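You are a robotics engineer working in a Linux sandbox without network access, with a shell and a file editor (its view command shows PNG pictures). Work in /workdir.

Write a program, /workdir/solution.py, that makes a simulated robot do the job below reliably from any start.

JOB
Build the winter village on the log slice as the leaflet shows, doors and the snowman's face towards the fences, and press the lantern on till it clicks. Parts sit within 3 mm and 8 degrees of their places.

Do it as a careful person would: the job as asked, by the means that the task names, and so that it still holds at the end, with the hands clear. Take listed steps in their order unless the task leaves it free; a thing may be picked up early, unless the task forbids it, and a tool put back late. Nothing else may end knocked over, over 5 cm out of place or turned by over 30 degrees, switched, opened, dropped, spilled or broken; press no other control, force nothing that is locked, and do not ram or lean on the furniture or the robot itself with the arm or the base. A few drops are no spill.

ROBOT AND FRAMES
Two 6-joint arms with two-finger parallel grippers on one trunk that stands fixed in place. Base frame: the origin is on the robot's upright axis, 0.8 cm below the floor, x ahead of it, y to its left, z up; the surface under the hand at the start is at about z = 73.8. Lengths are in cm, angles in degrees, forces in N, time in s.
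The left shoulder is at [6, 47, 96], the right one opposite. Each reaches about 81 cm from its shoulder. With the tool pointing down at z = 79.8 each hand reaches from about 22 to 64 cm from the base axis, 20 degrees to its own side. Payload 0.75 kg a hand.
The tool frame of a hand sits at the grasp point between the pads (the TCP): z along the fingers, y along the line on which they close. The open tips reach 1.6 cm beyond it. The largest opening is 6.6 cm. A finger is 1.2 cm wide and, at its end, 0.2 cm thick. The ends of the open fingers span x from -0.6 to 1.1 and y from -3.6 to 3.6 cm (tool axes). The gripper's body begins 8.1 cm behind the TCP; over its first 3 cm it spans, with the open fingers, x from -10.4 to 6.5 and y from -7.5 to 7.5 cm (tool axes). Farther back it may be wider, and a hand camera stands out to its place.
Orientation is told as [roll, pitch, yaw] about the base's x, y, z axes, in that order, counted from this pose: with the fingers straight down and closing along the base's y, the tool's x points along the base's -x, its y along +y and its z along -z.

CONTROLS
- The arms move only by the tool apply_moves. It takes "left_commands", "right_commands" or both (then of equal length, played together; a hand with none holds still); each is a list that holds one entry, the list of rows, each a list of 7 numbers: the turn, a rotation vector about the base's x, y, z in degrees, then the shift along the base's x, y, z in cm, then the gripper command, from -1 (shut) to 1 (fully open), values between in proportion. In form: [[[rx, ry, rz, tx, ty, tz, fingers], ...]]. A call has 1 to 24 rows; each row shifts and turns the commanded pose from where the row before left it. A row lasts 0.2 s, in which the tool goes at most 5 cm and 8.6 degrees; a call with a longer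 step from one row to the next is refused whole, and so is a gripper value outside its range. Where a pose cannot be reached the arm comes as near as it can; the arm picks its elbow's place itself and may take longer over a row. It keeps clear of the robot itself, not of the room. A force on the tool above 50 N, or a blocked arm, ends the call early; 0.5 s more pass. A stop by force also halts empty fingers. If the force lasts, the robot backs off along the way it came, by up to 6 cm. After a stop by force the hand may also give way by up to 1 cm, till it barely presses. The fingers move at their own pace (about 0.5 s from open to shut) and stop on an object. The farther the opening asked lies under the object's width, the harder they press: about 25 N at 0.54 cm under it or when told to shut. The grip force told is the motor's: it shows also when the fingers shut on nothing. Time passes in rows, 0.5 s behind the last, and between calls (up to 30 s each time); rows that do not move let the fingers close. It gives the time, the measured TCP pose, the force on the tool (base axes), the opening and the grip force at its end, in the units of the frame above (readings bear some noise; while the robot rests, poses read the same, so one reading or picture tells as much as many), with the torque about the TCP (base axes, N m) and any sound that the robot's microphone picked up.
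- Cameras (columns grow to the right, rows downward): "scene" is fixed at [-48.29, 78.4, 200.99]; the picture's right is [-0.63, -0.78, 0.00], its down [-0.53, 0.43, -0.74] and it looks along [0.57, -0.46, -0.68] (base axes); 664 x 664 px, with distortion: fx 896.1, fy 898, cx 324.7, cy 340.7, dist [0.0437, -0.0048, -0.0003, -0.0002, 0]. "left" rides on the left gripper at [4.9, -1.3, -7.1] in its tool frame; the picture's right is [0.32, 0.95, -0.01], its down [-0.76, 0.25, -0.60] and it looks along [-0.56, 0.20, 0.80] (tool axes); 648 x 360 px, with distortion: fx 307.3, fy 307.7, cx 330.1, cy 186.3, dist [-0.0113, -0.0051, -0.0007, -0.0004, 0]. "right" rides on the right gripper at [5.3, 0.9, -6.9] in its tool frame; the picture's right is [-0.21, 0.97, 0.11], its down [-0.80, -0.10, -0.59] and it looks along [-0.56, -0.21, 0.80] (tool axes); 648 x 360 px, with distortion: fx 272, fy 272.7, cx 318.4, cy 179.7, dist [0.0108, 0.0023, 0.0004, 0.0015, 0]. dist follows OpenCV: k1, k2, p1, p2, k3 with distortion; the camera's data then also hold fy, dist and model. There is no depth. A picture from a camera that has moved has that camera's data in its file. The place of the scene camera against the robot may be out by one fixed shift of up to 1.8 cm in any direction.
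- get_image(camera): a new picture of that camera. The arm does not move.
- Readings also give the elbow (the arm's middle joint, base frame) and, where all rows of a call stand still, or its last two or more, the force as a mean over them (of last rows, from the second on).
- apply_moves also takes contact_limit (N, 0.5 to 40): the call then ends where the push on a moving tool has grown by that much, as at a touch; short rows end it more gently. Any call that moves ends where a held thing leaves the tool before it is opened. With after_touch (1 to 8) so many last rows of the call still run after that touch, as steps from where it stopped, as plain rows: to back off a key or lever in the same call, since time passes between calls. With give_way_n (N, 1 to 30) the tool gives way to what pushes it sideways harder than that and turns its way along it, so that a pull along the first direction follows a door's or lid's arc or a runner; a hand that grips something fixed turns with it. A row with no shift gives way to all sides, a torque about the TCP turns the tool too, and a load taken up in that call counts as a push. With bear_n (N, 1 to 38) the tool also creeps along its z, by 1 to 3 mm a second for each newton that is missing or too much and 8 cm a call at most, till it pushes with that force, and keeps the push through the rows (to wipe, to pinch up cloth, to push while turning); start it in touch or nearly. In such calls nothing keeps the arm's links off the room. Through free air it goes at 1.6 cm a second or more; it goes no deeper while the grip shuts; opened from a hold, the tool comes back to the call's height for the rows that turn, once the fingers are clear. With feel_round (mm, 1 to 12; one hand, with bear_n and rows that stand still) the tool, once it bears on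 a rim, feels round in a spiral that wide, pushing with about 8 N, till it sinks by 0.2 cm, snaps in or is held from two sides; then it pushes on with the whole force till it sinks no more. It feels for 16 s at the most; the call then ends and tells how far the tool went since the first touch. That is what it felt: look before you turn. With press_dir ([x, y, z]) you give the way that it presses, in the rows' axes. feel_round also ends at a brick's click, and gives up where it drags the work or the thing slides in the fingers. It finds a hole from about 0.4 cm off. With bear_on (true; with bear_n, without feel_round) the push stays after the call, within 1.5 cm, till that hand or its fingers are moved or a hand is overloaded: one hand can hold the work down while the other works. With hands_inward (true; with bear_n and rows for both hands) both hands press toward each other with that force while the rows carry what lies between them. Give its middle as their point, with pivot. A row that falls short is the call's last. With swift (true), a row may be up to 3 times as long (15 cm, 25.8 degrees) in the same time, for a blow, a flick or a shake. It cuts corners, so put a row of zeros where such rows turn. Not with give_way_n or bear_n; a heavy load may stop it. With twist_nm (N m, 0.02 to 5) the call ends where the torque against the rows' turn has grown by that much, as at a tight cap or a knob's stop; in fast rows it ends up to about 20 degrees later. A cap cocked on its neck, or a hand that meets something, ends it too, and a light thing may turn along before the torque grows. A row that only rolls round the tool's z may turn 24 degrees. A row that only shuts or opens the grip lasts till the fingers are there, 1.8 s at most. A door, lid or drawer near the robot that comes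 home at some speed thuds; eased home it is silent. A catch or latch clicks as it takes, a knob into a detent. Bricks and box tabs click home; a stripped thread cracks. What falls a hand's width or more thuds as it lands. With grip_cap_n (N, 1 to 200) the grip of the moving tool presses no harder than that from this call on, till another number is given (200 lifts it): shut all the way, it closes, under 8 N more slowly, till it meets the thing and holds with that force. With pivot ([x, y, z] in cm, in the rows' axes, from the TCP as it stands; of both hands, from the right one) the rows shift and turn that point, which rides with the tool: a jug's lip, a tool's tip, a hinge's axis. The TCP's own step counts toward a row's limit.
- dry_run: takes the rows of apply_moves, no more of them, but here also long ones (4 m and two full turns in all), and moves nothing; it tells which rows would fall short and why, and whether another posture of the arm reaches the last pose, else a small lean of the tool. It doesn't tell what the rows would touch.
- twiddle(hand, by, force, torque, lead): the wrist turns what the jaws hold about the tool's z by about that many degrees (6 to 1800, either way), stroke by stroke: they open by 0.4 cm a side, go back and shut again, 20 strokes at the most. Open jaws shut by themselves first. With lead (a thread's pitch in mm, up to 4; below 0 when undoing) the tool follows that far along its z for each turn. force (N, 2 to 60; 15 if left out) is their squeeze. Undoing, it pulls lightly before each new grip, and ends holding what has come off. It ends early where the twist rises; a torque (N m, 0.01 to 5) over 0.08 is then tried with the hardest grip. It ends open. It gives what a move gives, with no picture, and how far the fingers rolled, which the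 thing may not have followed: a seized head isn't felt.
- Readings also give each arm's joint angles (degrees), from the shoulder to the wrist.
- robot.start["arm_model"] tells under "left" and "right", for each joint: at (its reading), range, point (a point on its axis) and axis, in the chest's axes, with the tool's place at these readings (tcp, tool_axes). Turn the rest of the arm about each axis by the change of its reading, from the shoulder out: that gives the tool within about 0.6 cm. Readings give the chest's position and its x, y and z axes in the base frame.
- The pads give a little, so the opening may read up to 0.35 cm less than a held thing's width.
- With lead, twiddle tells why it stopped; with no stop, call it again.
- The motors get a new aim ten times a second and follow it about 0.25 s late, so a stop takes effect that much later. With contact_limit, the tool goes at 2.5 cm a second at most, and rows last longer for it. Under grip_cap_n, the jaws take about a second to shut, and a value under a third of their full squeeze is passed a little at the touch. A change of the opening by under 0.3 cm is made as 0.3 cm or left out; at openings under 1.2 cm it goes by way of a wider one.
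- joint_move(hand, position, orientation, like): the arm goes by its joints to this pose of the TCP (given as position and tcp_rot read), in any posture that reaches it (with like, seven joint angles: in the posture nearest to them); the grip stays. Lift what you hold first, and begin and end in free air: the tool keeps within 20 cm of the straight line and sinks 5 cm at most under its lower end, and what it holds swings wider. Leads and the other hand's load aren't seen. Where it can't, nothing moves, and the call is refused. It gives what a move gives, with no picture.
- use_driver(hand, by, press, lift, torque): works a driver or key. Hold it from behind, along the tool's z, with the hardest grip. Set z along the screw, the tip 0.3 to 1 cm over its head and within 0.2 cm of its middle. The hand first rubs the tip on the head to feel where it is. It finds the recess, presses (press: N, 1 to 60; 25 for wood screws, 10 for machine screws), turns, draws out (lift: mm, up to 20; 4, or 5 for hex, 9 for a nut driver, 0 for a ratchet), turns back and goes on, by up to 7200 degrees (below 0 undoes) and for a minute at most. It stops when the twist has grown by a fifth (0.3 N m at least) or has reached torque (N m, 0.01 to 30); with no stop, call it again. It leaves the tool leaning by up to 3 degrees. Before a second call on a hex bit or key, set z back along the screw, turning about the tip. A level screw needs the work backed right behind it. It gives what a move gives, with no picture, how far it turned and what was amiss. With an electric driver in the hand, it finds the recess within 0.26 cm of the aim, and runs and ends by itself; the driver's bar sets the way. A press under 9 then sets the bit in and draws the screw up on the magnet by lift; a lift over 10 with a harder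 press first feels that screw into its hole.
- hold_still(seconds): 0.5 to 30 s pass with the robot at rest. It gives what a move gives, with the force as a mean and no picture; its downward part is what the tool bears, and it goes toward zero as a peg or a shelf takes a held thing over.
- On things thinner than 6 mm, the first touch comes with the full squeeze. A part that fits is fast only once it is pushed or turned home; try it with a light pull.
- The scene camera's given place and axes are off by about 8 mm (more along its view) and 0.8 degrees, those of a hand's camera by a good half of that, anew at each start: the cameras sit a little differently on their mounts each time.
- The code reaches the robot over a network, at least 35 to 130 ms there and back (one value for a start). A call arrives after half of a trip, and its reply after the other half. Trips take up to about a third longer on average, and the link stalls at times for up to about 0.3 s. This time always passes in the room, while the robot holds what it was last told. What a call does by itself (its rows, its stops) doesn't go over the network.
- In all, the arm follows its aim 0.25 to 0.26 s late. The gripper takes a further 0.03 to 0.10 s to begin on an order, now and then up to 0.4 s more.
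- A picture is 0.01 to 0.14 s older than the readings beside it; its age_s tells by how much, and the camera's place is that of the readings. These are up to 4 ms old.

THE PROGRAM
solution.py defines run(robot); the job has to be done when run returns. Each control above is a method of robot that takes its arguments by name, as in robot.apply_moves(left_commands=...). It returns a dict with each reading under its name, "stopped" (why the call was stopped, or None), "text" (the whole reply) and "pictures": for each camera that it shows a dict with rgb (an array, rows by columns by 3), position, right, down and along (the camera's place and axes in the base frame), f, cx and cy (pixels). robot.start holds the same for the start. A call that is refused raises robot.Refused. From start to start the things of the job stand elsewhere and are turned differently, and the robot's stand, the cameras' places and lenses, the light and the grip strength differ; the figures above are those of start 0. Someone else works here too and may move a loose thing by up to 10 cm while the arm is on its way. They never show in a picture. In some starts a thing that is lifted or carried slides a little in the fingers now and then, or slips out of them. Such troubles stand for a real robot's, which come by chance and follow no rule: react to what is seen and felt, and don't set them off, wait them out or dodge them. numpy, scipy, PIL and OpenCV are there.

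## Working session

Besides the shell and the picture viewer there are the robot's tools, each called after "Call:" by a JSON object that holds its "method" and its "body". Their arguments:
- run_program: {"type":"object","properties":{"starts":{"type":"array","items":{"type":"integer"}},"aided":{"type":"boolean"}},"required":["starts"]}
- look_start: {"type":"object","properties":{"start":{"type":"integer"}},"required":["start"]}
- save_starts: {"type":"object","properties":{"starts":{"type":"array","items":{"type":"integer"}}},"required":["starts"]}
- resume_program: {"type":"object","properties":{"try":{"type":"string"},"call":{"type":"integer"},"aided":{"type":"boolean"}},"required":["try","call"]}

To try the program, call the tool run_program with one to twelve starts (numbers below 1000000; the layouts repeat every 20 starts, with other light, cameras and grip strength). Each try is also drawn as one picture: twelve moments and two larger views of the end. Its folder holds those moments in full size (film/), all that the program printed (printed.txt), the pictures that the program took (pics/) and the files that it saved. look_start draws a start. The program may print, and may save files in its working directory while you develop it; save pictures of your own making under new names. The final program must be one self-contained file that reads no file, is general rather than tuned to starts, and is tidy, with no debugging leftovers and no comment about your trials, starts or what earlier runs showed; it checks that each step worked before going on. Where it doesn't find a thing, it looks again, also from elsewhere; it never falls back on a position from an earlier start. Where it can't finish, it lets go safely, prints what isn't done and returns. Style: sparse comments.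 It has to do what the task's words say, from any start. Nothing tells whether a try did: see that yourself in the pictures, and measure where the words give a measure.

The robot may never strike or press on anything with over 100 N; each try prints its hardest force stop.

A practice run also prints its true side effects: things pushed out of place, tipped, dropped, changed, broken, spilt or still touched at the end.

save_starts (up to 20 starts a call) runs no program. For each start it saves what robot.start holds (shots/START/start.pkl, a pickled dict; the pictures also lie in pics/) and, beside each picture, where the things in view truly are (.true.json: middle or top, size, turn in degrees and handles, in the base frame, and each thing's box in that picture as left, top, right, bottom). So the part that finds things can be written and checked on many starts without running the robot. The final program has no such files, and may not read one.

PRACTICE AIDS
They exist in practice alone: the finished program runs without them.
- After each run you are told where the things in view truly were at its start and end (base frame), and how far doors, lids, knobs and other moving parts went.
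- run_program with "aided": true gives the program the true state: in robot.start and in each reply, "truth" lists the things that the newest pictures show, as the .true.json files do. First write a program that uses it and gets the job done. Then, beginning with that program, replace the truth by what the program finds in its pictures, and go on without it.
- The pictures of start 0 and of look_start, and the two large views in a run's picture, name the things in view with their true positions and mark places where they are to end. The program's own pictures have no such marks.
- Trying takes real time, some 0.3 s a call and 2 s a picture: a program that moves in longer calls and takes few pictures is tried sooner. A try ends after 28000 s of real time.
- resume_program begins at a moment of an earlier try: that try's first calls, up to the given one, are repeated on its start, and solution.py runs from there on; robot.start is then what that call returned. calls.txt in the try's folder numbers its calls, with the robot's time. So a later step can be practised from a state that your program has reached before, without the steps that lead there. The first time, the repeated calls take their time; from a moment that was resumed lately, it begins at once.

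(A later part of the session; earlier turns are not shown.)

```bash
cd /workdir; ls dev dev/src; wc dev/src/*; python3 dev/summ.py 019
```

```text
dev:
att.py
base0.py
cal1.py
cal2.py
col1.py
decal.py
det1.py
det2.py
det3.py
det4.py
det5.py
dims.py
e1.py
e2.py
exp1.py
exp1r.py
exp2.py
exp3.py
exp4.py
exp5.py
fing0.py
fing1.py
fing2.py
fing3.py
fr0.py
fr1.py
fr2.py
hold1.py
hyst.py
hyst2.py
kin0.py
kinfit0.py
leaf.py
lint.py
logfit0.py
moves.py
nt
prep6.py
q1.py
q10.py
q11.py
q12.py
q13.py
q14.py
q15.py
q16.py
q17.py
q18.py
q2.py
q3.py
q4.py
q5.py
q6.py
q7.py
q8.py
q9.py
reach.py
rec.py
replay.py
replay2.py
replay3.py
show1.py
src
src_v1
src_v2
src_v3
src_v4
src_v5
stiff.py
stiff2.py
summ.py
t_first.py
t_hold.py
t_mat.py
t_place.py
t_plan.py
t_plan2.py
t_pres.py
t_refit.py
t_site.py
t_survey.py
tilts.py
treeset.py
treev.py
u0.py
u1.py

dev/src:
10_geom.py
20_shapes.py
25_parts.py
30_vision.py
35_find.py
40_arm.py
45_site.py
50_survey.py
55_plan.py
60_handle.py
70_job.py
  104   409  2756 dev/src/10_geom.py
   86   524  4530 dev/src/20_shapes.py
   64   503  3854 dev/src/25_parts.py
  254  1632 12902 dev/src/30_vision.py
  157  1012  8000 dev/src/35_find.py
  204  1198  9891 dev/src/40_arm.py
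  356  2003 17024 dev/src/45_site.py
  238  1582 12012 dev/src/50_survey.py
  155  1083  8417 dev/src/55_plan.py
  281  1622 13492 dev/src/60_handle.py
  112   464  4302 dev/src/70_job.py
 2011 12032 97180 total
111 ['674', '1091', '50'] survey search tower 4 1.78 ; 245:brorooR0/5 a2; 344:bodR0/15 a2
113 ['939', '1491', '115'] 266:towR1/30 a9; 340:towR1/-25 a9; 442:towL0/15 a9; 853:firR0/-30 lost; 918:firL0/-5 INF lost; 939:firL0/-5 INF UNFIN
114 ['447', '807', '82'] 291:towL1/50 a9; 447:blurooL0/-5 INF UNFIN
115 ['896', '1489', '116'] 293:towL0/30 a2 lost; 522:bodR0/0 a9; 820:firR0/15 lost; 875:firL0/-5 INF lost; 896:firL0/-5 INF UNFIN
116 ['759', '1280', '58'] 254:towL0/0 a2; 471:hatR0/30 lost; 514:lamposL0/5 a2
117 ['870', '1424', '68'] survey search brown roof 4 1.10 ; survey search fir 4 1.56 ; 615:lanL0/0 [the held thing left th]; 716:firL0/15 a2
118 ['707', '1148', '66'] 500:lanL0/10 [the held thing left th]
119 ['692', '1117', '59'] survey search tower 4 1.49 
121 ['695', '1166', '76'] 363:heaR0/0 lost; 417:hatR0/5 [the force on the tool ]
123 ['743', '1178', '58'] survey search snowman body 4 1.42 ; 327:spiR0/5* lost
127 ['769', '1277', '112'] 377:bodR0/0* lost; 585:firL0/5 a2
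129 ['800', '1321', '103'] 
```

```bash
cd /workdir; cat dev/src/60_handle.py
```

```text
# ---------------------------------------------------------------- handling

def withdraw(arm, part, opening):
    """Opens the fingers and lifts them clear of the part."""
    arm.set_fingers(opening)
    arm.load = None
    arm.go(raised(arm.tool, 1), raised(arm.tool, max(part.top + 3 - arm.tool[2, 3], 2)), pace=1.5, trust=1)


def fit_hold(site, arm, margin=0.05):
    """Looks how the held part sits in the fingers; it may have slid or swung between them. Gives the view."""
    part, (whole,) = arm.load, colour_code(site, [arm.look()])
    part.pose = arm.tool @ arm.hold
    views, axes = site.focused([whole], part), np.kron(np.eye(2), arm.tool[:3, :3])
    firm, loose = (axes / np.square(np.multiply(spread, [DEG] * 3 + [1] * 3)) @ axes.T
                   for spread in ([.8, 1, 1, .04, .04, .03], [1.5, 8, 1.5, .25, .05, .25]))
    T, _, met = fit(views, part.shape.edges, part.pose, firm, [4, 3, 2], arm.tool @ arm.first_hold)
    slides = [fit(views, part.shape.edges, raised(T, height), loose, [8, 6, 4, 3, 2]) for height in (0, .4, .8, -.35, -.7, -1.05)]
    pinch = carried(inverse(T) @ arm.tool, TIP[None] - 0.5 * UP)
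    outlines = whole.pixels(carried(np.array([T] + [slide[0] for slide in slides]), part.shape.skin[:60]))
    # a mere change of size in the picture is no sign of a slip
    plain = length(outlines[1:] - outlines[0]).mean(1) > 1.2
    scores = plain * [share - length(carried(slid - T, pinch)[0] * [.9, .9, .08]) for slid, _, share in slides]
    note('   hold met %.2f slid %.2f w %.2f' % (met, max(scores), arm.width), change(arm.first_hold, inverse(arm.tool) @ T) / ([DEG] * 3 + [.1] * 3), change(inverse(arm.tool) @ T, inverse(arm.tool) @ slides[np.argmax(scores)][0]) / ([DEG] * 3 + [.1] * 3))
    if max(scores) > max(met + (0.15 if part.kind.bristly else margin), 0.45):
        note('  SLID')
        T = slides[np.argmax(scores)][0]
        arm.first_hold = inverse(arm.tool) @ T
    part.pose, arm.hold = T, inverse(arm.tool) @ T
    return whole.without(part.hulls())


def pick(site, part, move):
    """Takes a part up. False if it is not there or the fingers miss it."""
    arm, kind, grasp = move.arm, part.kind, move.grasp
    opening = arm.opening = min(kind.spans[move.grip] + 1.6, WIDEST)
    tool = part.pose @ grasp
    above = max(part.top + 3 - tool[2, 3], 5)
    # a leaning hand sees the part only from farther back
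    outlook = shift(above * (UP + max(-tool[2, 0], 0) * tool[:3, 0] * [1, 1, 0])) @ tool
    site.travel(arm, raised(outlook, max(1 - site.relief().gap(carried(outlook, hand_points(opening)), 1), 0)))
    for heights, spans in (((above, 2), (0.4, 1.5)), ((1.05, 0.05), (0.4,)), ((), ())):
        if not track(site, part, colour_code(site, [arm.look()]), firmness(.3, 3, .15, .04), spans) and heights:
            withdraw(arm, part, opening)
            return False
        if heights:
            arm.go(*(raised(part.pose @ grasp, height) for height in heights))
    if length(change(arm.tool, part.pose @ grasp)[3:]) > 0.2:
        arm.go(part.pose @ grasp)
    hold = inverse(arm.tool) @ part.pose
    if length((hold @ grasp)[:3, 3]) < 0.7:
        arm.set_fingers(0, 4)
    note('  gripped', arm.width, 'miss', change(arm.tool, part.pose @ grasp)[3:] * 10)
    if abs(arm.width + 0.1 - kind.widths[move.grip]) > 0.4:
        part.dislike = part.dislike + move.alike
        withdraw(arm, part, opening)
        return False
    # the pads centre the part and square it up
    off = change(np.eye(4), shift(-TIP) @ hold @ grasp @ shift(TIP)) * [0, 1, kind.round, 1, 0, 1]
    arm.load, arm.hold = part, shift(TIP) @ motion(off) @ shift(-TIP) @ inverse(grasp)
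    arm.first_hold = arm.hold
    if arm.go(raised(arm.tool, 1.2), pace=0.6, trust=1):
        arm.go(raised(arm.tool, 2.5))
    if arm.still_holds():
        fit_hold(site, arm, 0.02)
    return arm.still_holds()


def touch_down(arm):
    """Lowers the hand till what it holds is borne."""
    for _ in range(4):
        height = arm.tool[2, 3]
        arm.go(raised(arm.tool, -0.3), pace=0.3, trust=0)
        note('  touched', (height - arm.tool[2, 3]) * 10, arm.force)
        if height - arm.tool[2, 3] < 0.15:
            return


def set_down(site, arm, pose):
    """Rests the held part at a pose."""
    site.travel(arm, raised(pose, 3) @ inverse(arm.hold))
    for height in (0.7, 0.1):
        if not arm.still_holds():
            return
        fit_hold(site, arm)
        arm.go(raised(pose, height) @ inverse(arm.hold), pace=0.4)
    touch_down(arm)


class Entry:
    """One try at putting the held part home: a corner first, sideways to the walls, then down.

    Each further try comes from another side and sweeps a longer way.
    """

    def __init__(self, site, place, move, attempt):
        self.site, self.place, self.move, self.arm, self.attempt = site, place, move, move.arm, attempt
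        self.depth, self.sees_slice = KINDS[place.name].depth, False
        self.way, self.tilt = move.entries[attempt % len(move.entries)]
        if self.tilt.any():
            self.start = -(0.19 + 0.04 * attempt) * self.way
        else:
            self.start = 0.06 * (attempt // 2) * turn(2, 2.4 * attempt)[:3, 0]

    def aim(self, height, aside, tilted=1):
        """The tool's pose that has the part at a height over the mouth of its place."""
        near = motion([*tilted * self.tilt, *aside[:2], self.depth + height])
        return self.place.seat(self.site.slice) @ near @ self.move.turned @ inverse(self.arm.hold)

    @property
    def offset(self):
        return (inverse(self.place.seat(self.site.slice)) @ self.arm.tool @ self.arm.hold)[:3, 3] - self.depth * UP

    def approach(self):
        site, arm, base = self.site, self.arm, self.place.base
        if self.attempt:
            arm.go(raised(arm.tool, 1), self.aim(2.8, self.start - 0.5 * self.way), pace=0.8, trust=1)
        else:
            site.travel(arm, self.aim(4, self.start - 0.6 * self.way))
        views = []
        for height, back in ((1.4, 0.25), (0.45, 0.04), (None, 0)):
            if not arm.still_holds():
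                return False
            views.append(fit_hold(site, arm))
            self.sees_slice |= site.track_slice(views[-2:]) > 0.3
            if base:
                track(site, base.part, views, firmness(.3, .5, .05, .03), ())
            if height:
                arm.go(self.aim(height, self.start - back * self.way), pace=0.6)
        miss = self.offset - self.start
        if length(miss[:2]) > 0.13 or miss[2] > 0.65:
            arm.go(self.aim(0.3, self.start), pace=0.3)
        note('  at mouth', miss * 10, (self.offset - self.start) * 10, 'way', self.way[:2], change(self.aim(0, self.start), arm.tool)[:3] / DEG)
        return self.sees_slice

    def slide_in(self):
        arm, start = self.arm, self.start
        if not self.tilt.any():
            for height in (-0.15, -0.5):
                arm.go(self.aim(height, start), pace=0.15, trust=0)
                note('  pecked', self.offset * 10, arm.force)
            return
        end = 0.08 * self.way - start / 2
        arm.go(self.aim(-0.15, start), self.aim(-0.2, end), self.aim(-0.45, end), pace=0.12, trust=0)
        note('  slid in', self.offset * 10, arm.force)
        if self.offset[2] > -0.3 and np.min(self.offset[:2] * np.sign(self.way[:2])) < 0.12:
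            arm.go(raised(arm.tool, 0.02), self.aim(self.offset[2] - 0.05, end + 0.18 * self.way),
                   self.aim(-0.5, end + 0.09 * self.way), pace=0.12, trust=0)
            note('  pushed', self.offset * 10, arm.force)
        if self.offset[2] > -0.3 and length(self.offset[:2]) < 0.2:
            self.wiggle(-0.5, 1)

    def wiggle(self, height, tilted):
        arm, middle = self.arm, self.aim(height, self.offset / 2, tilted)
        circle = [motion([0, 0, 0.025 * np.sin(1.5 * a), *0.15 * turn(2, a)[:2, 0], 0]) for a in np.arange(1, 9) * np.pi / 4]
        arm.go(*middle @ arm.hold @ circle @ inverse(arm.hold), middle, pace=0.5, trust=0)
        note('  wiggled', self.offset * 10, arm.force)

    def allow_for_floor(self):
        """A part that seems to lie deeper than its seat has slid up between the fingers."""
        arm, excess = self.arm, -self.depth - self.offset[2]
        if excess > 0.3:
            arm.first_hold = arm.hold = inverse(arm.tool) @ raised(arm.tool @ arm.hold, excess - 0.1)

    def run(self):
        """True if the part is down in its place."""
        arm = self.arm
        if not self.approach():
            return False
        self.slide_in()
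        if self.offset[2] > -0.22 or not arm.still_holds():
            return False
        aside = self.offset / 2
        arm.go(self.aim(0.05 - self.depth, aside, 0.7), self.aim(-0.2 - self.depth, aside, 0), pace=0.35, trust=0)
        note('  down', (self.offset + self.depth * UP) * 10, arm.force)
        if self.offset[2] < -0.15 - self.depth:
            touch_down(arm)
        elif 0.12 - self.depth < self.offset[2] < -0.22:
            self.wiggle(-self.depth - 0.35, 0)
        if not arm.still_holds():
            return False
        felt = self.offset[2]
        self.allow_for_floor()
        fit_hold(self.site, arm)
        self.allow_for_floor()
        astray = max(length(self.offset[:2]) - 0.3, 0) if self.place.base else 0
        short = max(felt, self.offset[2]) + self.depth + astray
        return short < min(0.25 + 0.04 * self.attempt, self.depth / 2) or self.place.name == 'lantern' and self.site.clicked


def insert(site, place, move):
    """Tries to put the held part home. False if that fails and the hand still holds it."""
    for attempt in range(5):
        entry = Entry(site, place, move, attempt)
        if entry.run() or not move.arm.still_holds():
            note(' RESULT', place.name, 'attempt', attempt)
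            return True
        if not entry.sees_slice:
            break
    note(' RESULT', place.name, 'attempt', 9)
    return False


def carry(site, part, place, move):
    """Makes one move of a plan. False if it is not known where the part then is."""
    arm, origin = move.arm, part.pose
    if pick(site, part, move):
        if move.rest is not None:
            set_down(site, arm, move.rest @ move.turned)
        else:
            part.dislike = part.dislike + 3 * move.alike
            if not insert(site, place, move):
                set_down(site, arm, origin)
    if not arm.load:
        return False
    held = arm.still_holds()
    if not held:
        note(' DROPPED')
    withdraw(arm, part, part.kind.spans[move.grip] + 1.2)
    return held


def fingertip_poses(site, points, width, *without):
    """The arm and the poses, as upright as can be, that bring the fingertips to each of the points."""
    relief, found = site.relief(*without), []
    for arm in site.arms:
        angles = grid(np.arange(0, 360, 10) * DEG, np.arange(-50, 51, 5) * DEG)
        poses = tool_pose(np.array(points)[:, None], *angles.T) @ shift(-TIP)
        free = arm.reaches(poses) & arm.reaches(raised(poses, 7)) & (relief.gap(carried(raised(poses, 0.8), hand_points(width)), 1) > 0)
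        costs = np.where(free.all(0), (angles[:, 1] / (15 * DEG)) ** 2 + arm.tightness(poses).max(0), np.inf)
        found.append((costs.min(), arm, poses[:, costs.argmin()]))
    cost, arm, poses = min(found, key=lambda option: option[0])
    if not np.isfinite(cost):
        raise Unfinished('no hand gets at the spot')
    return arm, poses


def press_home(site, lantern):
    """Presses on the lantern's cap with the fingertips, harder step by step, till it clicks."""
    arm, (touch,) = fingertip_poses(site, carried(lantern.pose, 2.05 * UP[None]), 3, lantern)
    touch = inverse(shift(lantern.middle)) @ touch
    arm.opening = 3
    site.travel(arm, shift(lantern.middle + 3.5 * UP) @ touch)
    for height in (1.8, 0.8):
        if not track(site, lantern, colour_code(site, [arm.look()]), firmness(.3, 1, .1, .04)):
            return
        arm.go(shift(lantern.middle + height * UP) @ touch, pace=0.6)
    arm.set_fingers(0.8)
    arm.go(shift(lantern.middle - 0.15 * UP) @ touch, pace=0.2, trust=0)
    goal = shift(lantern.middle) @ touch @ shift(TIP)
    for _ in range(15):
        tip = arm.tool @ shift(TIP)
        rates = change(tip, arm.tool_at(arm.q + 1e-4 * np.eye(6)) @ shift(TIP)).T * 1e4
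        miss = change(tip, goal)
        note('  press', -miss[3:] * 10, arm.force, arm.width)
        if arm.clicked or arm.reply['stopped'] or length(miss[3:]) > 0.8:
            break
        arm.lean_on(0.6 * np.linalg.solve(rates, miss * [1, 1, 1, 1, 1, 0]) - 0.35 * rates[5] / (rates[5] @ rates[5]))
    arm.lean_on(-arm.strain)
    note('  press eased', change(goal, arm.tool @ shift(TIP))[3:] * 10, arm.force, arm.width)
    withdraw(arm, lantern, 3.6)


def draw_near(site):
    """Drags the slice a little by the fingertips in a bore, if that brings its places within reach. False if not."""
    way = best_drag(site)
    if way is None:
        return False
    arm, (start, end) = fingertip_poses(site, way, 0)
    arm.opening = 0
    site.travel(arm, raised(start, 4))
    for height in (1.5, 0):
        arm.go(raised(start, height), pace=0.6, trust=0.5 * (height > 0))
    arm.go(end, pace=0.4, trust=0)
    note('  dragged', way, change(end, arm.tool)[3:] * 10)
    arm.go(shift(0.4 * unit(way[0] - way[1])) @ arm.tool, raised(arm.tool, 4), trust=1)
    sight_slice(site)
    note('  slice moved', change(site.home, site.slice) / ([DEG] * 3 + [1] * 3))
    return True
```

```bash
cd /workdir; dev/nt 019_start113 800 945; echo ======; dev/nt 019_start115 770 900
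```

```text
 800 hold met 0.51 slid 0.20 w 1.49 [ 0.32 -0.42 -0.12 -0.73 -0.34 -0.29] [ 0.34 -7.03 -0.07 0.46 0.05 10.82]
 800 RESULT lantern attempt 0
 806 track lantern met 0.70 judge 0.84 [ 0.61 0.53 0.44 -0.73 0.21 2.41]
 806 sits lantern [0.06 0.3 0.61] tilt 1.39 turned 0.34
 809 track lantern met 0.71 judge 0.86 [ 0.13 -0.06 0.01 -0.59 -0.58 -0.29]
 811 track lantern met 0.87 judge 1.13 [-0.16 0.07 -0.03 -0.08 -0.21 -0.43]
 814 press [ 0.9 -0.85 1.7 ] [ 7.3 -7.2 6.6] 0.73
 815 press [ 0.99 -1.22 0.64] [ 8.45 -9.07 9.68] 0.79
 816 press [0.02 0.23 0.59] [ 7.39 -7.92 11.5 ] 0.79
 817 SAYS heard: snap
 817 press [-0.29 0.85 -0.52] [ 8.21 -9.38 12.07] 0.82
 818 press eased [-0.62 0.74 -0.02] [-2.65 3.14 -1.03] 0.79
 825 track lamp met 0.77 judge 1.27 [ 0.25 0.1 -0.94 0.06 -0.05 0.14]
 825 sits lamp [ 0.36 -0.17 -0.29] tilt 0.29 turned 1.00
 825 PLAN fir left cost 0.07 grip 0 lean 5.00 
 827 track fir met 0.53 judge 1.26 [-0. 0.05 -0.31 -0.35 0.19 -0.13]
 829 track fir met 0.76 judge 2.16 [-0.02 -0.14 0.02 0.66 -0.99 0.09]
 831 track fir met 0.70 judge 1.47 [-0.05 -0.02 -0.43 -0.04 0.2 0.27]
 832 gripped 3.40 miss [0.7 1.29 0.31]
 835 hold met 0.70 slid 0.68 w 3.40 [-0.49 0.04 0.04 -0.22 0.26 -0.2 ] [-0.02 -0.6 -0. 0.11 -0.04 -1.04]
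 837 hold met 0.73 slid 0.68 w 3.40 [-0.15 0.02 0.06 -0.2 0.14 -0.2 ] [-0.05 -0.6 -0.04 0.17 -0.13 -1.56]
 839 hold met 0.75 slid 0.74 w 3.40 [ 0.22 0.49 -0.01 0.01 -0.18 -0.2 ] [ 0.05 -0.16 -0.01 0.11 -0.2 -0.91]
 841 hold met 0.81 slid 0.76 w 3.40 [-0.04 0.04 0.05 -0.24 0.21 -0.12] [-0.19 0.07 0.09 0.18 -0. -0.96]
 842 at mouth [0.88 2.18 5.01] [-0.17 0.43 1.59] way [0.74 0.67] [ 0.14 -0.29 0.03]
 843 slid in [ 0.85 0.54 -1.57] [-5.9 4.1 6. ]
 844 pushed [ 1.74 0.88 -0.46] [-5. 5.6 6.7]
 845 wiggled [ 0.95 0.64 -3.55] [-11.4 11.3 2.1]
 846 down [ 1.27 0.1 -0.64] [ 13.9 -13.7 -4.2]
 847 hold met 0.72 slid 0.78 w 3.40 [ 0.02 0.62 0.05 -0.17 -0.12 -0.25] [-0.17 -0.71 -0.05 -0.38 -0.04 -0.95]
 847 RESULT fir attempt 0
 853 track fir met 0.79 judge 1.76 [-0.47 -1.08 0.29 -1.07 0.69 0.78]
 853 sits fir [ 0.2 -0.6 0.41] tilt 0.53 turned 0.34
 853 PLAN fir right cost 7.98 grip 0 lean -30.00 
 856 track fir met 0.47 judge 0.74 [ 0.06 0.07 0.01 0.29 -0.41 -0.09]
 858 track fir met 0.56 judge 0.68 [ 0.1 0.03 -0.06 -0.37 0.04 -0.17]
 860 track fir met 0.55 judge 0.49 [ 0.09 -0. 0.07 0.6 -0.12 -0.07]
 861 gripped 3.46 miss [-0.02 -0.8 -0.57]
 864 hold met 0.61 slid 0.58 w 3.46 [ 0.32 -0.04 0.29 0.07 0.15 -0.02] [ 0.06 -0.19 0.08 -1.37 0.15 1.69]
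 866 hold met 0.66 slid 0.62 w 3.46 [0.53 0.05 0.49 0.07 0.1 0. ] [-0.25 -0.09 -0.1 0.76 -0.02 -1.36]
 868 hold met 0.74 slid 0.68 w 3.46 [ 0.56 0.05 0.52 0.08 -0.02 0.02] [-0.14 -0.02 -0.09 0.55 -0.12 -1.16]
 870 hold met 0.66 slid 0.71 w 3.46 [ 0.52 0.03 0.46 0.12 0.04 -0.04] [ 0.02 0.65 0. -0.19 -0.07 1.79]
 871 at mouth [1.62 0.73 4.91] [0.05 0.67 3.07] way [-0.59 0.8 ] [ 0.13 -0.19 -0.07]
 872 slid in [-2.5 4.17 -2.16] [13.9 10.7 8.9]
 874 hold met 0.54 slid 0.50 w 3.43 [ 0.45 0.79 0.4 -0.04 0.12 -0.08] [ 0.46 -2.98 0.31 -2.22 0.31 0.42]
 876 hold met 0.54 slid 0.56 w 3.43 [ 0.43 0.82 0.4 -0.08 0.09 -0.07] [0.14 0.36 0.06 0.26 0.17 0.18]
 878 hold met 0.48 slid 0.52 w 3.43 [ 0.33 0.74 0.27 -0.05 0.13 -0.09] [-0.1 0.35 -0.04 -1.54 0.31 1.86]
 879 at mouth [-0.09 1.26 8.62] [ 0.21 -0.44 2.75] way [0.8 0.59] [ 0.09 0.01 -0.05]
 880 slid in [ 1.44 1.17 -1.86] [-9.4 -6.1 4.6]
 881 pushed [-3.74 1.3 -5.72] [14.6 12.5 7.3]
 882 down [-3.66 1.08 1.11] [20.5 15.6 -3.7]
 883 hold met 0.42 slid 0.51 w 3.33 [ 0.14 0.99 0.12 -0.08 0.08 -0.09] [ 0.21 -1. 0.08 -0.4 0.1 -1.71]
 883 RESULT fir attempt 1
 890 track fir met 0.25 judge 0.00 [-1.23 -0.73 0.1 -0.19 1.08 0.43]
 900 search fir 16 0.47 (array([58.49, -2.55, 78.8 ]), np.float64(0.13264763944540905))
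 900 refit 0.38 0.63 [-45.95 154.08 -16.65 -7.72 -7.39 12.85] 1.07
 900 refit 0.29 0.40 [-5.16 -2.49 2.49 1.55 -3.42 3.66] 0.00
 912 search fir 4 0.85 (array([57.47, -3.64, 80.24]), np.float64(-0.3043862437957737))
 912 refit 0.64 0.67 [ 1.76 -0.53 0.58 0.18 -0.26 -0.45] 0.00
 912 refit 0.67 0.67 [ 0.25 -4.19 1.24 0.04 -0.03 -0. ] 0.76
 912 sure 1.46
 912 sits fir [-44.41 28.88 -20.72] tilt 105.50 turned 1.57
 918 PLAN fir left cost inf grip 0 lean -5.00 
 928 search fir 16 0.47 (array([ 69.08, -12.78, 76.83]), np.float64(-0.31543753309963307))
 928 refit 0.29 0.29 [ 0.49 2.74 1.74 -0.17 -0.43 0.72] 0.45
 928 refit 0.66 0.68 [-1.04 9.35 -3.42 0.01 0.17 0.01] 1.05
 939 search fir 4 0.51 (array([53.45, 2.43, 80.42]), np.float64(-0.31582085961933065))
 939 refit 0.31 0.37 [100.69 -67.55 -13.07 -0.83 4.56 -23.12] 0.44
 939 refit 0.69 0.69 [ 0.84 -9.72 2.87 0.16 -0.01 -0.2 ] 0.76
 939 sure 3.03
 939 PLAN fir left cost inf grip 0 lean -5.00 
 939 UNFINISHED no hand can bring the fir to its place
======
 770 track lantern met 0.85 judge 1.14 [-0.06 0.17 0.1 -0.98 -0.41 -0.24]
 772 track lantern met 0.85 judge 1.23 [-0.12 0.29 0.09 0.01 0.04 -0.39]
 775 press [-0.09 -1.67 1.06] [ 5.5 -7.8 8.1] 0.78
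 776 press [-0.17 -1.17 0.58] [ 7.04 -8.94 9.89] 0.81
 777 press [-1.34 -0.28 0.43] [-0.82 0.01 10.52] 0.84
 778 press [-1.58 0.93 0.71] [-7.9 9.69 8.42] 0.84
 779 press [-0.84 0.09 0.63] [-0.13 0.19 12.1 ] 0.84
 780 press [-0.18 -0.34 0.02] [-2.84 2.3 14.45] 0.84
 781 press [-0.17 -0.23 -0.08] [ 1.11 -2.13 16.04] 0.87
 782 press [-0.37 0.7 -0.29] [-6. 7.41 15.83] 0.87
 783 press [ 0.39 0.14 -0.25] [ 8.18 -11.03 22.57] 0.90
 784 press [ 0.16 0.45 -0.36] [ 3. -5.27 22.36] 0.90
 785 press [ 0.04 0.53 -0.28] [-10.43 11.97 19.36] 0.90
 786 SAYS heard: snap
 786 press [ 0.26 -0.16 -1.76] [ 8.72 -12.32 27.79] 0.93
 787 press eased [-0.54 -0.16 -0.36] [ 4.99 -6.14 2.38] 0.84
 793 track lamp met 0.76 judge 1.28 [ 0.42 -0.02 0.69 0.23 0.17 0.08]
 793 sits lamp [ 0.29 0.54 -0.38] tilt 0.38 turned 0.73
 793 PLAN fir left cost 0.52 grip 0 lean 10.00 
 795 track fir met 0.67 judge 1.77 [ 0.19 0.13 0.31 0.18 0.31 -0.01]
 797 track fir met 0.82 judge 2.04 [-0.07 0.04 -0.21 0.2 0.53 -0.13]
 799 track fir met 0.88 judge 1.98 [-0.01 -0.05 0.23 -0.17 -0.29 0.14]
 801 gripped 3.48 miss [0.25 0.86 0.39]
 804 hold met 0.84 slid 0.52 w 3.48 [-0.21 -0.27 0.03 -0.42 -0.15 -0.13] [-0.97 -5.72 0.02 -0.49 0.05 -0.45]
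 806 hold met 0.81 slid 0.77 w 3.48 [-0.29 -0.53 0.08 -0.38 -0.1 -0.15] [-0.1 -0.93 0.02 0.09 -0.1 -1.07]
 808 hold met 0.81 slid 0.70 w 3.48 [-0.19 -0.45 0.07 -0.31 -0.18 -0.14] [-0.09 -0.88 0.13 0.15 -0.07 -1.27]
 810 hold met 0.81 slid 0.78 w 3.48 [-0.22 -0.39 0.04 -0.31 -0.15 -0.15] [-0.06 -0.87 -0.04 0.13 -0.11 -1.22]
 811 at mouth [1.53 1.6 8.39] [0.51 0.25 3.77] way [0.32 0.95] [-0.2 -0.24 0.06]
 812 slid in [ 0.94 0.36 -3.37] [ 7.2 -7.3 5.9]
 813 down [-0.29 -1.02 0.09] [ 15.6 -13.3 -2.7]
 814 hold met 0.68 slid 0.77 w 3.48 [-0.18 0.01 0.01 -0.11 0.01 -0.19] [-0.16 -4.11 0.02 -2.34 -0.12 -1.25]
 814 RESULT fir attempt 0
 820 track fir met 0.76 judge 1.83 [-0.23 0.47 -0.86 0.25 -1.47 0.57]
 820 sits fir [ 1. -0.13 0.18] tilt 1.02 turned 0.61
 820 PLAN fir right cost 2.65 grip 0 lean 15.00 
 823 track fir met 0.71 judge 1.38 [-0.08 -0.14 -0.11 -0.04 0.26 -0.01]
 825 track fir met 0.85 judge 1.85 [-0.13 -0.02 0.63 0.23 0.16 0.28]
 827 track fir met 0.80 judge 1.35 [ 0.01 0.04 -0.69 0. -0.25 0.27]
 828 gripped 3.45 miss [ 0.1 -0.07 -0.52]
 831 hold met 0.40 slid 0.76 w 3.45 [-0.27 -0.92 0.1 -0.15 0.01 -0.13] [ 0.8 -5.52 -0.12 -3.08 -0.35 -0.94]
 831 SLID
 833 hold met 0.81 slid 0.55 w 3.45 [ 0.12 -0.16 -0.09 0.01 -0.05 0. ] [-0.59 0.29 0.11 -0.62 -0.29 2.94]
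 835 hold met 0.78 slid 0.77 w 3.42 [ 0.01 -0.11 -0.08 0.08 0.01 0.13] [-0.06 0.16 0.03 -0.18 -0.1 0.9 ]
 837 hold met 0.55 slid 0.58 w 3.39 [ 0.53 0.45 -0.12 0.06 -0.04 -0.02] [ 0.33 1.79 -0.02 1.08 -0.82 0.88]
 838 at mouth [ 1.12 -7.12 -0.63] [ 4.95 -5.1 -0.17] way [0.51 0.86] [-0.21 0.23 -0.31]
 839 slid in [-1.01 -3.4 -3. ] [11.3 9.2 6.7]
 840 down [-2.01 0.78 3.05] [24.5 16.9 -1.3]
 841 wiggled [-3.91 1.63 -7.97] [-1.1 -1.8 4.1]
 842 hold met 0.38 slid 0.46 w 3.28 [ 0.94 2.62 -0.21 -0.57 0.26 -0.09] [ 1.98 -2.16 -0.32 -1.3 -0.08 -2.92]
 842 RESULT fir attempt 0
 848 track fir met 0.33 judge 0.00 [-0.66 -0.47 0.74 0.01 0.04 1.37]
 858 search fir 16 2.00 (array([56.21, -8.96, 79.8 ]), np.float64(-0.3090619699184742))
 858 refit 0.58 0.65 [15.2 12. -5.7 -0.17 -0.24 -0.91] 1.89
 858 refit 0.29 0.45 [-13.43 4.48 -4.77 -2.63 -7.16 4.52] 0.00
 869 search fir 4 1.89 (array([56.21, -8.93, 79.79]), np.float64(-0.3055627265470093))
 869 refit 0.62 0.65 [20.1 17.22 -7.95 -0.21 -0.16 -0.26] 1.91
 869 refit 0.62 0.65 [-114.65 -110.03 47.4 -0.15 -0.18 -0.23] 1.88
 869 sure 1.79
 869 sits fir [-34.32 39.14 -21.66] tilt 107.36 turned 2.70
 875 PLAN fir left cost inf grip 0 lean -5.00 
 885 search fir 16 1.89 (array([56.16, -8.98, 79.84]), np.float64(-0.3099437185136452))
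 885 refit 0.63 0.67 [11.54 8.97 -4.48 -0.15 -0.14 -0.37] 1.87
 885 refit 0.62 0.66 [-55.47 -54.19 22.93 -0.1 -0.05 -0.27] 1.88
 896 search fir 4 1.84 (array([56.24, -8.93, 79.77]), np.float64(-0.3050159202748351))
 896 refit 0.61 0.64 [17.82 14.65 -6.8 -0.2 -0.21 -0.37] 2.09
 896 refit 0.61 0.64 [ 56.11 51.97 -22.39 -0.18 -0.14 -0.4 ] 2.00
 896 sure 3.66
 896 PLAN fir left cost inf grip 0 lean -5.00 
 896 UNFINISHED no hand can bring the fir to its place
```

```bash
cd /workdir; cat dev/src/55_plan.py dev/src/70_job.py
```

```text
# ---------------------------------------------------------------- planning

@functools.cache
def own_costs(name):
    """Cost of each grasp of a part as such; the hand must not meet the part anywhere else."""
    shape, kind = SHAPES[name], KINDS[name]
    costs = np.zeros(kind.grasps.shape[:3]) + kind.costs[:, None]
    for hold, width in enumerate(kind.widths):
        points = hand_points(width)
        distance = shape.distance(carried(kind.grasps[0, hold], points)) - np.where(points[:, 2] < -5, 0.4, -0.15)
        costs[:, hold, distance.min(-1) < 0] = 0 if name == 'snowman head' else np.inf
    if name == 'snowman head':
        beside_nose = abs(kind.turns[:, 0, 0])
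        costs += np.where(beside_nose > 0.75, np.inf, 2 * beside_nose ** 2)[:, None, None]
    return costs


def grasp_costs(arm, relief, name, pose):
    """Cost of each grasp by which an arm might hold a part at a pose: by turn, grip and lean."""
    kind = KINDS[name]
    tools = pose @ kind.grasps
    slant = np.arccos(np.clip(-tools[..., 2, 2], -1, 1))
    costs = own_costs(name) + (slant / (22 * DEG)) ** 2 + 3 * np.maximum(tools[..., 2, 0], 0)
    costs += 30 * np.maximum(abs(tools[..., 2, 1]) - 0.14, 0)
    costs[(slant > 72 * DEG) | (abs(tools[..., 2, 1]) > 0.5)] = np.inf
    for hold, (width, span) in enumerate(zip(kind.widths, kind.spans)):
        usable = np.isfinite(costs[:, hold])
        T = tools[:, hold][usable]
        usable[usable] = arm.reaches(T) & arm.reaches(raised(T, 7))
        costs[:, hold][~usable] = np.inf
        T = tools[:, hold][usable]
        shut = hand_points(width)
        hand = np.r_[hand_points(min(span + 1.3, WIDEST)), shut[abs(shut[:, 2] + 2.2) < 2]]
        points = carried(T, hand)
        sight = carried(T, np.linspace(TIP, arm.mount()[:3, 3], 9)[2:])
        costs[:, hold][usable] += (np.where(relief.gap(points, 0.2) < 0.03, np.inf, 0) + arm.tightness(T)
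                                   + 3 * (relief.gap(points, 0.6) < 0.03) + 5 * (relief.gap(points[:, hand[:, 2] < -1], 0.6) < 0.1)
                                   + (relief.gap(points, 1.4) < 0.03) + 2 * (relief.gap(sight, 0.6) < 0))
    return costs


def entries(arm, place, pose):
    """The ways in which a part may slide into its place, each with the tilt that makes a corner catch."""
    kind = KINDS[place.name]
    outward = unit((pose[:3, 3] - arm.shoulder) @ pose[:3, :2])
    if kind.round:
        ways = turn(2, np.array([30, -60, 120, -150]) * DEG)[:, :2, :2] @ outward
        tilts = ways * 4 * DEG * (place.base is None)
    else:
        ways = grid([place.side] if place.side else [-1, 1], [-1, 1])
        ways = ways[np.argsort(-ways @ outward)]
        tilts = ways * np.clip(0.15 / kind.joint, 3 * DEG, 6 * DEG) * (-1 if place.base else 1)
    return [(np.r_[way, 0], np.r_[-tilt[1], tilt[0], 0]) for way, tilt in zip(ways, tilts)]


def entry_costs(arm, relief, place, S):
    """Cost of each grasp for each of the entries."""
    pose, depth = place.pose(S), KINDS[place.name].depth
    tilted = [grasp_costs(arm, relief, place.name, pose @ motion([*tilt, 0, 0, depth])) + 0.7 * rank
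              for rank, (_, tilt) in enumerate(entries(arm, place, pose))]
    return (grasp_costs(arm, relief, place.name, pose) + tilted) / 2


def free_spots(site, relief, part, place):
    """Level spots, clear of other things, on the way from a part to its place."""
    spots = carried(site.mat, grid(np.arange(-35, 35.1, 0.5), np.arange(-13, 13.1, 0.5), [0]))
    spots[:, 2] = Relief(site.ground()).height(spots)
    edges = Relief(list(carried(site.slice, SLICE_POINTS)[:, None]) + [site.post_hole])
    room = np.sum([relief.height(spots, margin) < spots[:, 2] + 0.1 for margin in (3.8, 5, 6.4)], 0)
    free = (room > 0) & (edges.height(spots, 2.2) == 0)
    detour = length(spots - part.middle) + length(spots - place.pose(site.slice)[:3, 3]) - 8 * room
    return spots[free][peaks(spots[free], -detour[free], 7, 7)]


Move = collections.namedtuple('Move', 'cost arm grasp grip turned rest entries alike')


def plan(site, part, place):
    """The first move of the cheapest way to its place; where need be, the part rests in between."""
    kind, relief = part.kind, site.relief(part)

    def costs_at(pose):
        return np.array([grasp_costs(arm, relief, part.name, pose) for arm in site.arms])

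    def best_turn(costs):
        return costs if kind.mark else costs.min(-3, keepdims=True)

    start = costs_at(part.pose) + part.dislike
    by_entry = np.array([entry_costs(arm, relief, place, site.slice) for arm in site.arms])
    stops, costs, onward = [None], [by_entry.min(1) + part.dislike], np.zeros(1)
    upright = part.pose[2, 2] > 0.9
    if not upright or np.min(start + best_turn(costs[0])) > 9:
        attitudes = np.concatenate([turn(2, np.arange(0, 360 if kind.mark else 360 / len(kind.turns), 30) * DEG)]
                                   + [headings[::2] for headings in rests(part.name)[1:] if not upright])
        stops += [shift(spot) @ attitude for spot in free_spots(site, relief, part, place) for attitude in attitudes]
        costs += [costs_at(pose) for pose in stops[1:]]
        ends = best_turn(np.array(costs)).reshape(len(stops), -1)
        lying = 15 * np.array([pose[2, 2] < 0.9 for pose in [part.pose, *stops[1:]]])
        onward = np.r_[lying[0], np.full(len(stops) - 1, np.inf)]
        for _ in range(3):
            by_rest = np.min((ends + onward[:, None])[1:], 0, initial=np.inf)
            onward[1:] = 5 + np.min(ends[1:] + np.minimum(by_rest, ends[0] + lying[1:, None]), 1)
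    totals = start + best_turn(np.array(costs)) + onward[:, None, None, None, None]
    stop, arm, side, hold, lean = np.unravel_index(totals.argmin(), totals.shape)
    last = side if kind.mark else costs[stop][arm, :, hold, lean].argmin()
    ways, ranks = entries(site.arms[arm], place, place.pose(site.slice)), by_entry[arm, :, last, hold, lean]
    ways = [ways[index] for index in np.argsort(ranks) if ranks[index] < ranks.min() + 8]
    alike = np.zeros_like(start)
    alike[arm, :, hold] = abs(LEANS - LEANS[lean]) < 12 * DEG
    return Move(totals.min(), site.arms[arm], kind.grasps[side, hold, lean], hold, kind.turns[last - side], stops[stop], ways, alike)


def next_move(site, place):
    """The loose part that is easiest to bring to a place, or is in the way there, and the first move with it."""
    return min(((part, plan(site, part, place)) for part in site.loose() if part.name == place.name),
               key=lambda option: (not site.bears(option[0]), option[1].cost))


def hardship(site, S):
    """How much too hard the rest of the job would be, were the slice at S."""
    trial, total = copy.copy(site), 0
    trial.parts, trial.places = [copy.copy(part) for part in site.parts], leaflet()
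    trial.move_slice(S)
    for place, real in zip(trial.places, site.places):
        if real.part:
            place.part = trial.parts[site.parts.index(real.part)]
        else:
            place.part, move = next_move(trial, place)
            place.part.pose = place.pose(S)
            total += np.clip(move.cost, 9, 40) - 9
    return total


def best_drag(site):
    """Where to start and end a drag of the slice that is worth while, or None. The slice stays near its home."""
    bores = [place for place in site.places if place.name in ('snowman body', 'lamp post') and not place.part]
    now = hardship(site, site.slice) if bores and not site.clicked else 0
    if now < 8:
        return None
    beside = Relief([hull for part in site.loose() if not site.bears(part) for hull in part.hulls()])
    best = (now - 6, None)
    for place, angle in itertools.product(bores, np.arange(120, 241, 30) * DEG):
        bore = place.pose(site.slice)[:3, 3] + 0.15 * UP
        step = (site.home[:3, 3] + 3.9 * turn(2, angle)[:3, 0] - site.slice[:3, 3]) * [1, 1, 0]
        lever = bore - site.slice[:3, 3]
        spin = np.cross(lever, step)[2] / 9.5 ** 2
        S = nudged(site.slice, [0, 0, spin, *step])
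        if abs(wrap(heading(S) - heading(site.home))) < 20 * DEG and not beside.height(carried(S, SLICE_POINTS), 1.4).any():
            pull = place.pose(S)[:3, 3] + 0.15 * UP - bore
            slack = KINDS[place.name].joint[0] / 2 - 0.6
            best = min(best, (hardship(site, S), [bore, bore + pull + slack * unit(pull)]), key=lambda option: option[0])
    note('  hardship', now, best[0])
    return best[1]


# ---------------------------------------------------------------- the job

def sits(site, place, part):
    """Whether the part's known pose is that of its place."""
    miss = inverse(place.pose(site.slice)) @ part.pose
    offset = carried(miss, part.shape.middle[None])[0] - part.shape.middle
    turned = abs(wrap(heading(miss), 2 * np.pi / (1 if part.kind.mark else len(part.kind.turns))))
    note('  sits', part.name, offset * 10, 'tilt', np.arccos(min(miss[2, 2], 1)) / DEG, 'turned', turned / DEG)
    return (length(offset[:2]) < 0.3 and -0.4 < offset[2] < 0.22 and miss[2, 2] > np.cos(6 * DEG)
            and (turned < 5 * DEG or part.kind.round and not part.kind.mark))


def check(site, part):
    """Looks where a part is that should be standing at its known pose."""
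    views = look_around(site, part.middle, [(17, -35, 15), (17, 45, 15)])
    if site.bears(part) and site.track_slice(views) < SLICE_SEEN:
        sight_slice(site)
    if not track(site, part, views, firmness(2, 5, .15, .15), (0.4, 1), least=1):
        find_again(site, part)
    elif not face_front(site, part, views):
        face_front(site, part, views + look_around(site, part.middle, ALL_ROUND))


def make_sure(site, place):
    """Looks at the part in a place, and builds again what no longer sits."""
    check(site, place.part)
    if not sits(site, place, place.part):
        place.part = None
        if place.base:
            make_sure(site, place.base)
        assemble(site, place)


def assemble(site, place):
    for _ in range(7):
        part, move = next_move(site, place)
        note('PLAN', part.name, move.arm.name, 'cost', move.cost, 'grip', move.grip, 'lean', np.arcsin(-move.grasp[2, 0]) / DEG, 'rest' if move.rest is not None else '')
        if not np.isfinite(move.cost):
            if not draw_near(site):
                if part.faint:
                    raise Unfinished(f'no hand can bring the {part.name} to its place')
                find_again(site, part)
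            continue
        known = carry(site, part, place, move)
        latched = place.name == 'lantern' and site.clicked
        if not latched:
            (check if known else find_again)(site, part)
        if latched or sits(site, place, part):
            place.part = part
            return
        if site.bears(part) or known and move.rest is None:
            sight_slice(site)
            if place.base:
                make_sure(site, place.base)
    raise Unfinished(f'the {place.name} does not go into its place')


def fix_lantern(site, place):
    """Presses the lantern till it clicks. From then on it is one piece with its post."""
    for _ in range(3):
        if not site.clicked:
            press_home(site, place.part)
        if site.clicked:
            break
        make_sure(site, place)
    else:
        raise Unfinished('the lantern does not click')
    site.parts.remove(place.part)
    site.places.remove(place)
    place.base.name = place.base.part.name = 'lamp'
    make_sure(site, place.base)


def build(site):
    find_work(site)
    calibrate(site)
    survey(site)
    draw_near(site)
    for place in list(site.places):
        assemble(site, place)
        if place.name == 'lantern':
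            fix_lantern(site, place)
    note('PLAN inspection left cost 0 grip 0 lean 0')
    for place in site.places:
        if all(other.base is not place for other in site.places):
            make_sure(site, place)


def stand_clear(site):
    """Rests what a hand still holds on whatever is under it, and takes the hand away."""
    arm = site.busy
    if arm and arm.load:
        part = arm.load
        if arm.still_holds():
            arm.go(raised(arm.tool, 0.3 - max(site.relief(part).gap(carried(part.pose, part.shape.skin), 0), 0)), trust=0)
            touch_down(arm)
        withdraw(arm, part, arm.width + 1.5)
    if arm:
        site.park(arm)


def run(robot):
    site = Site(robot)
    for stage in (build, stand_clear):
        try:
            stage(site)
        except (Unfinished, robot.Refused) as reason:
            note('UNFINISHED', reason)
            missing = ', '.join(place.name for place in site.places if not place.part)
            print(f'Not finished: {reason}. Not in place: {missing or "nothing"}. Lantern clicked: {site.clicked}.')
```

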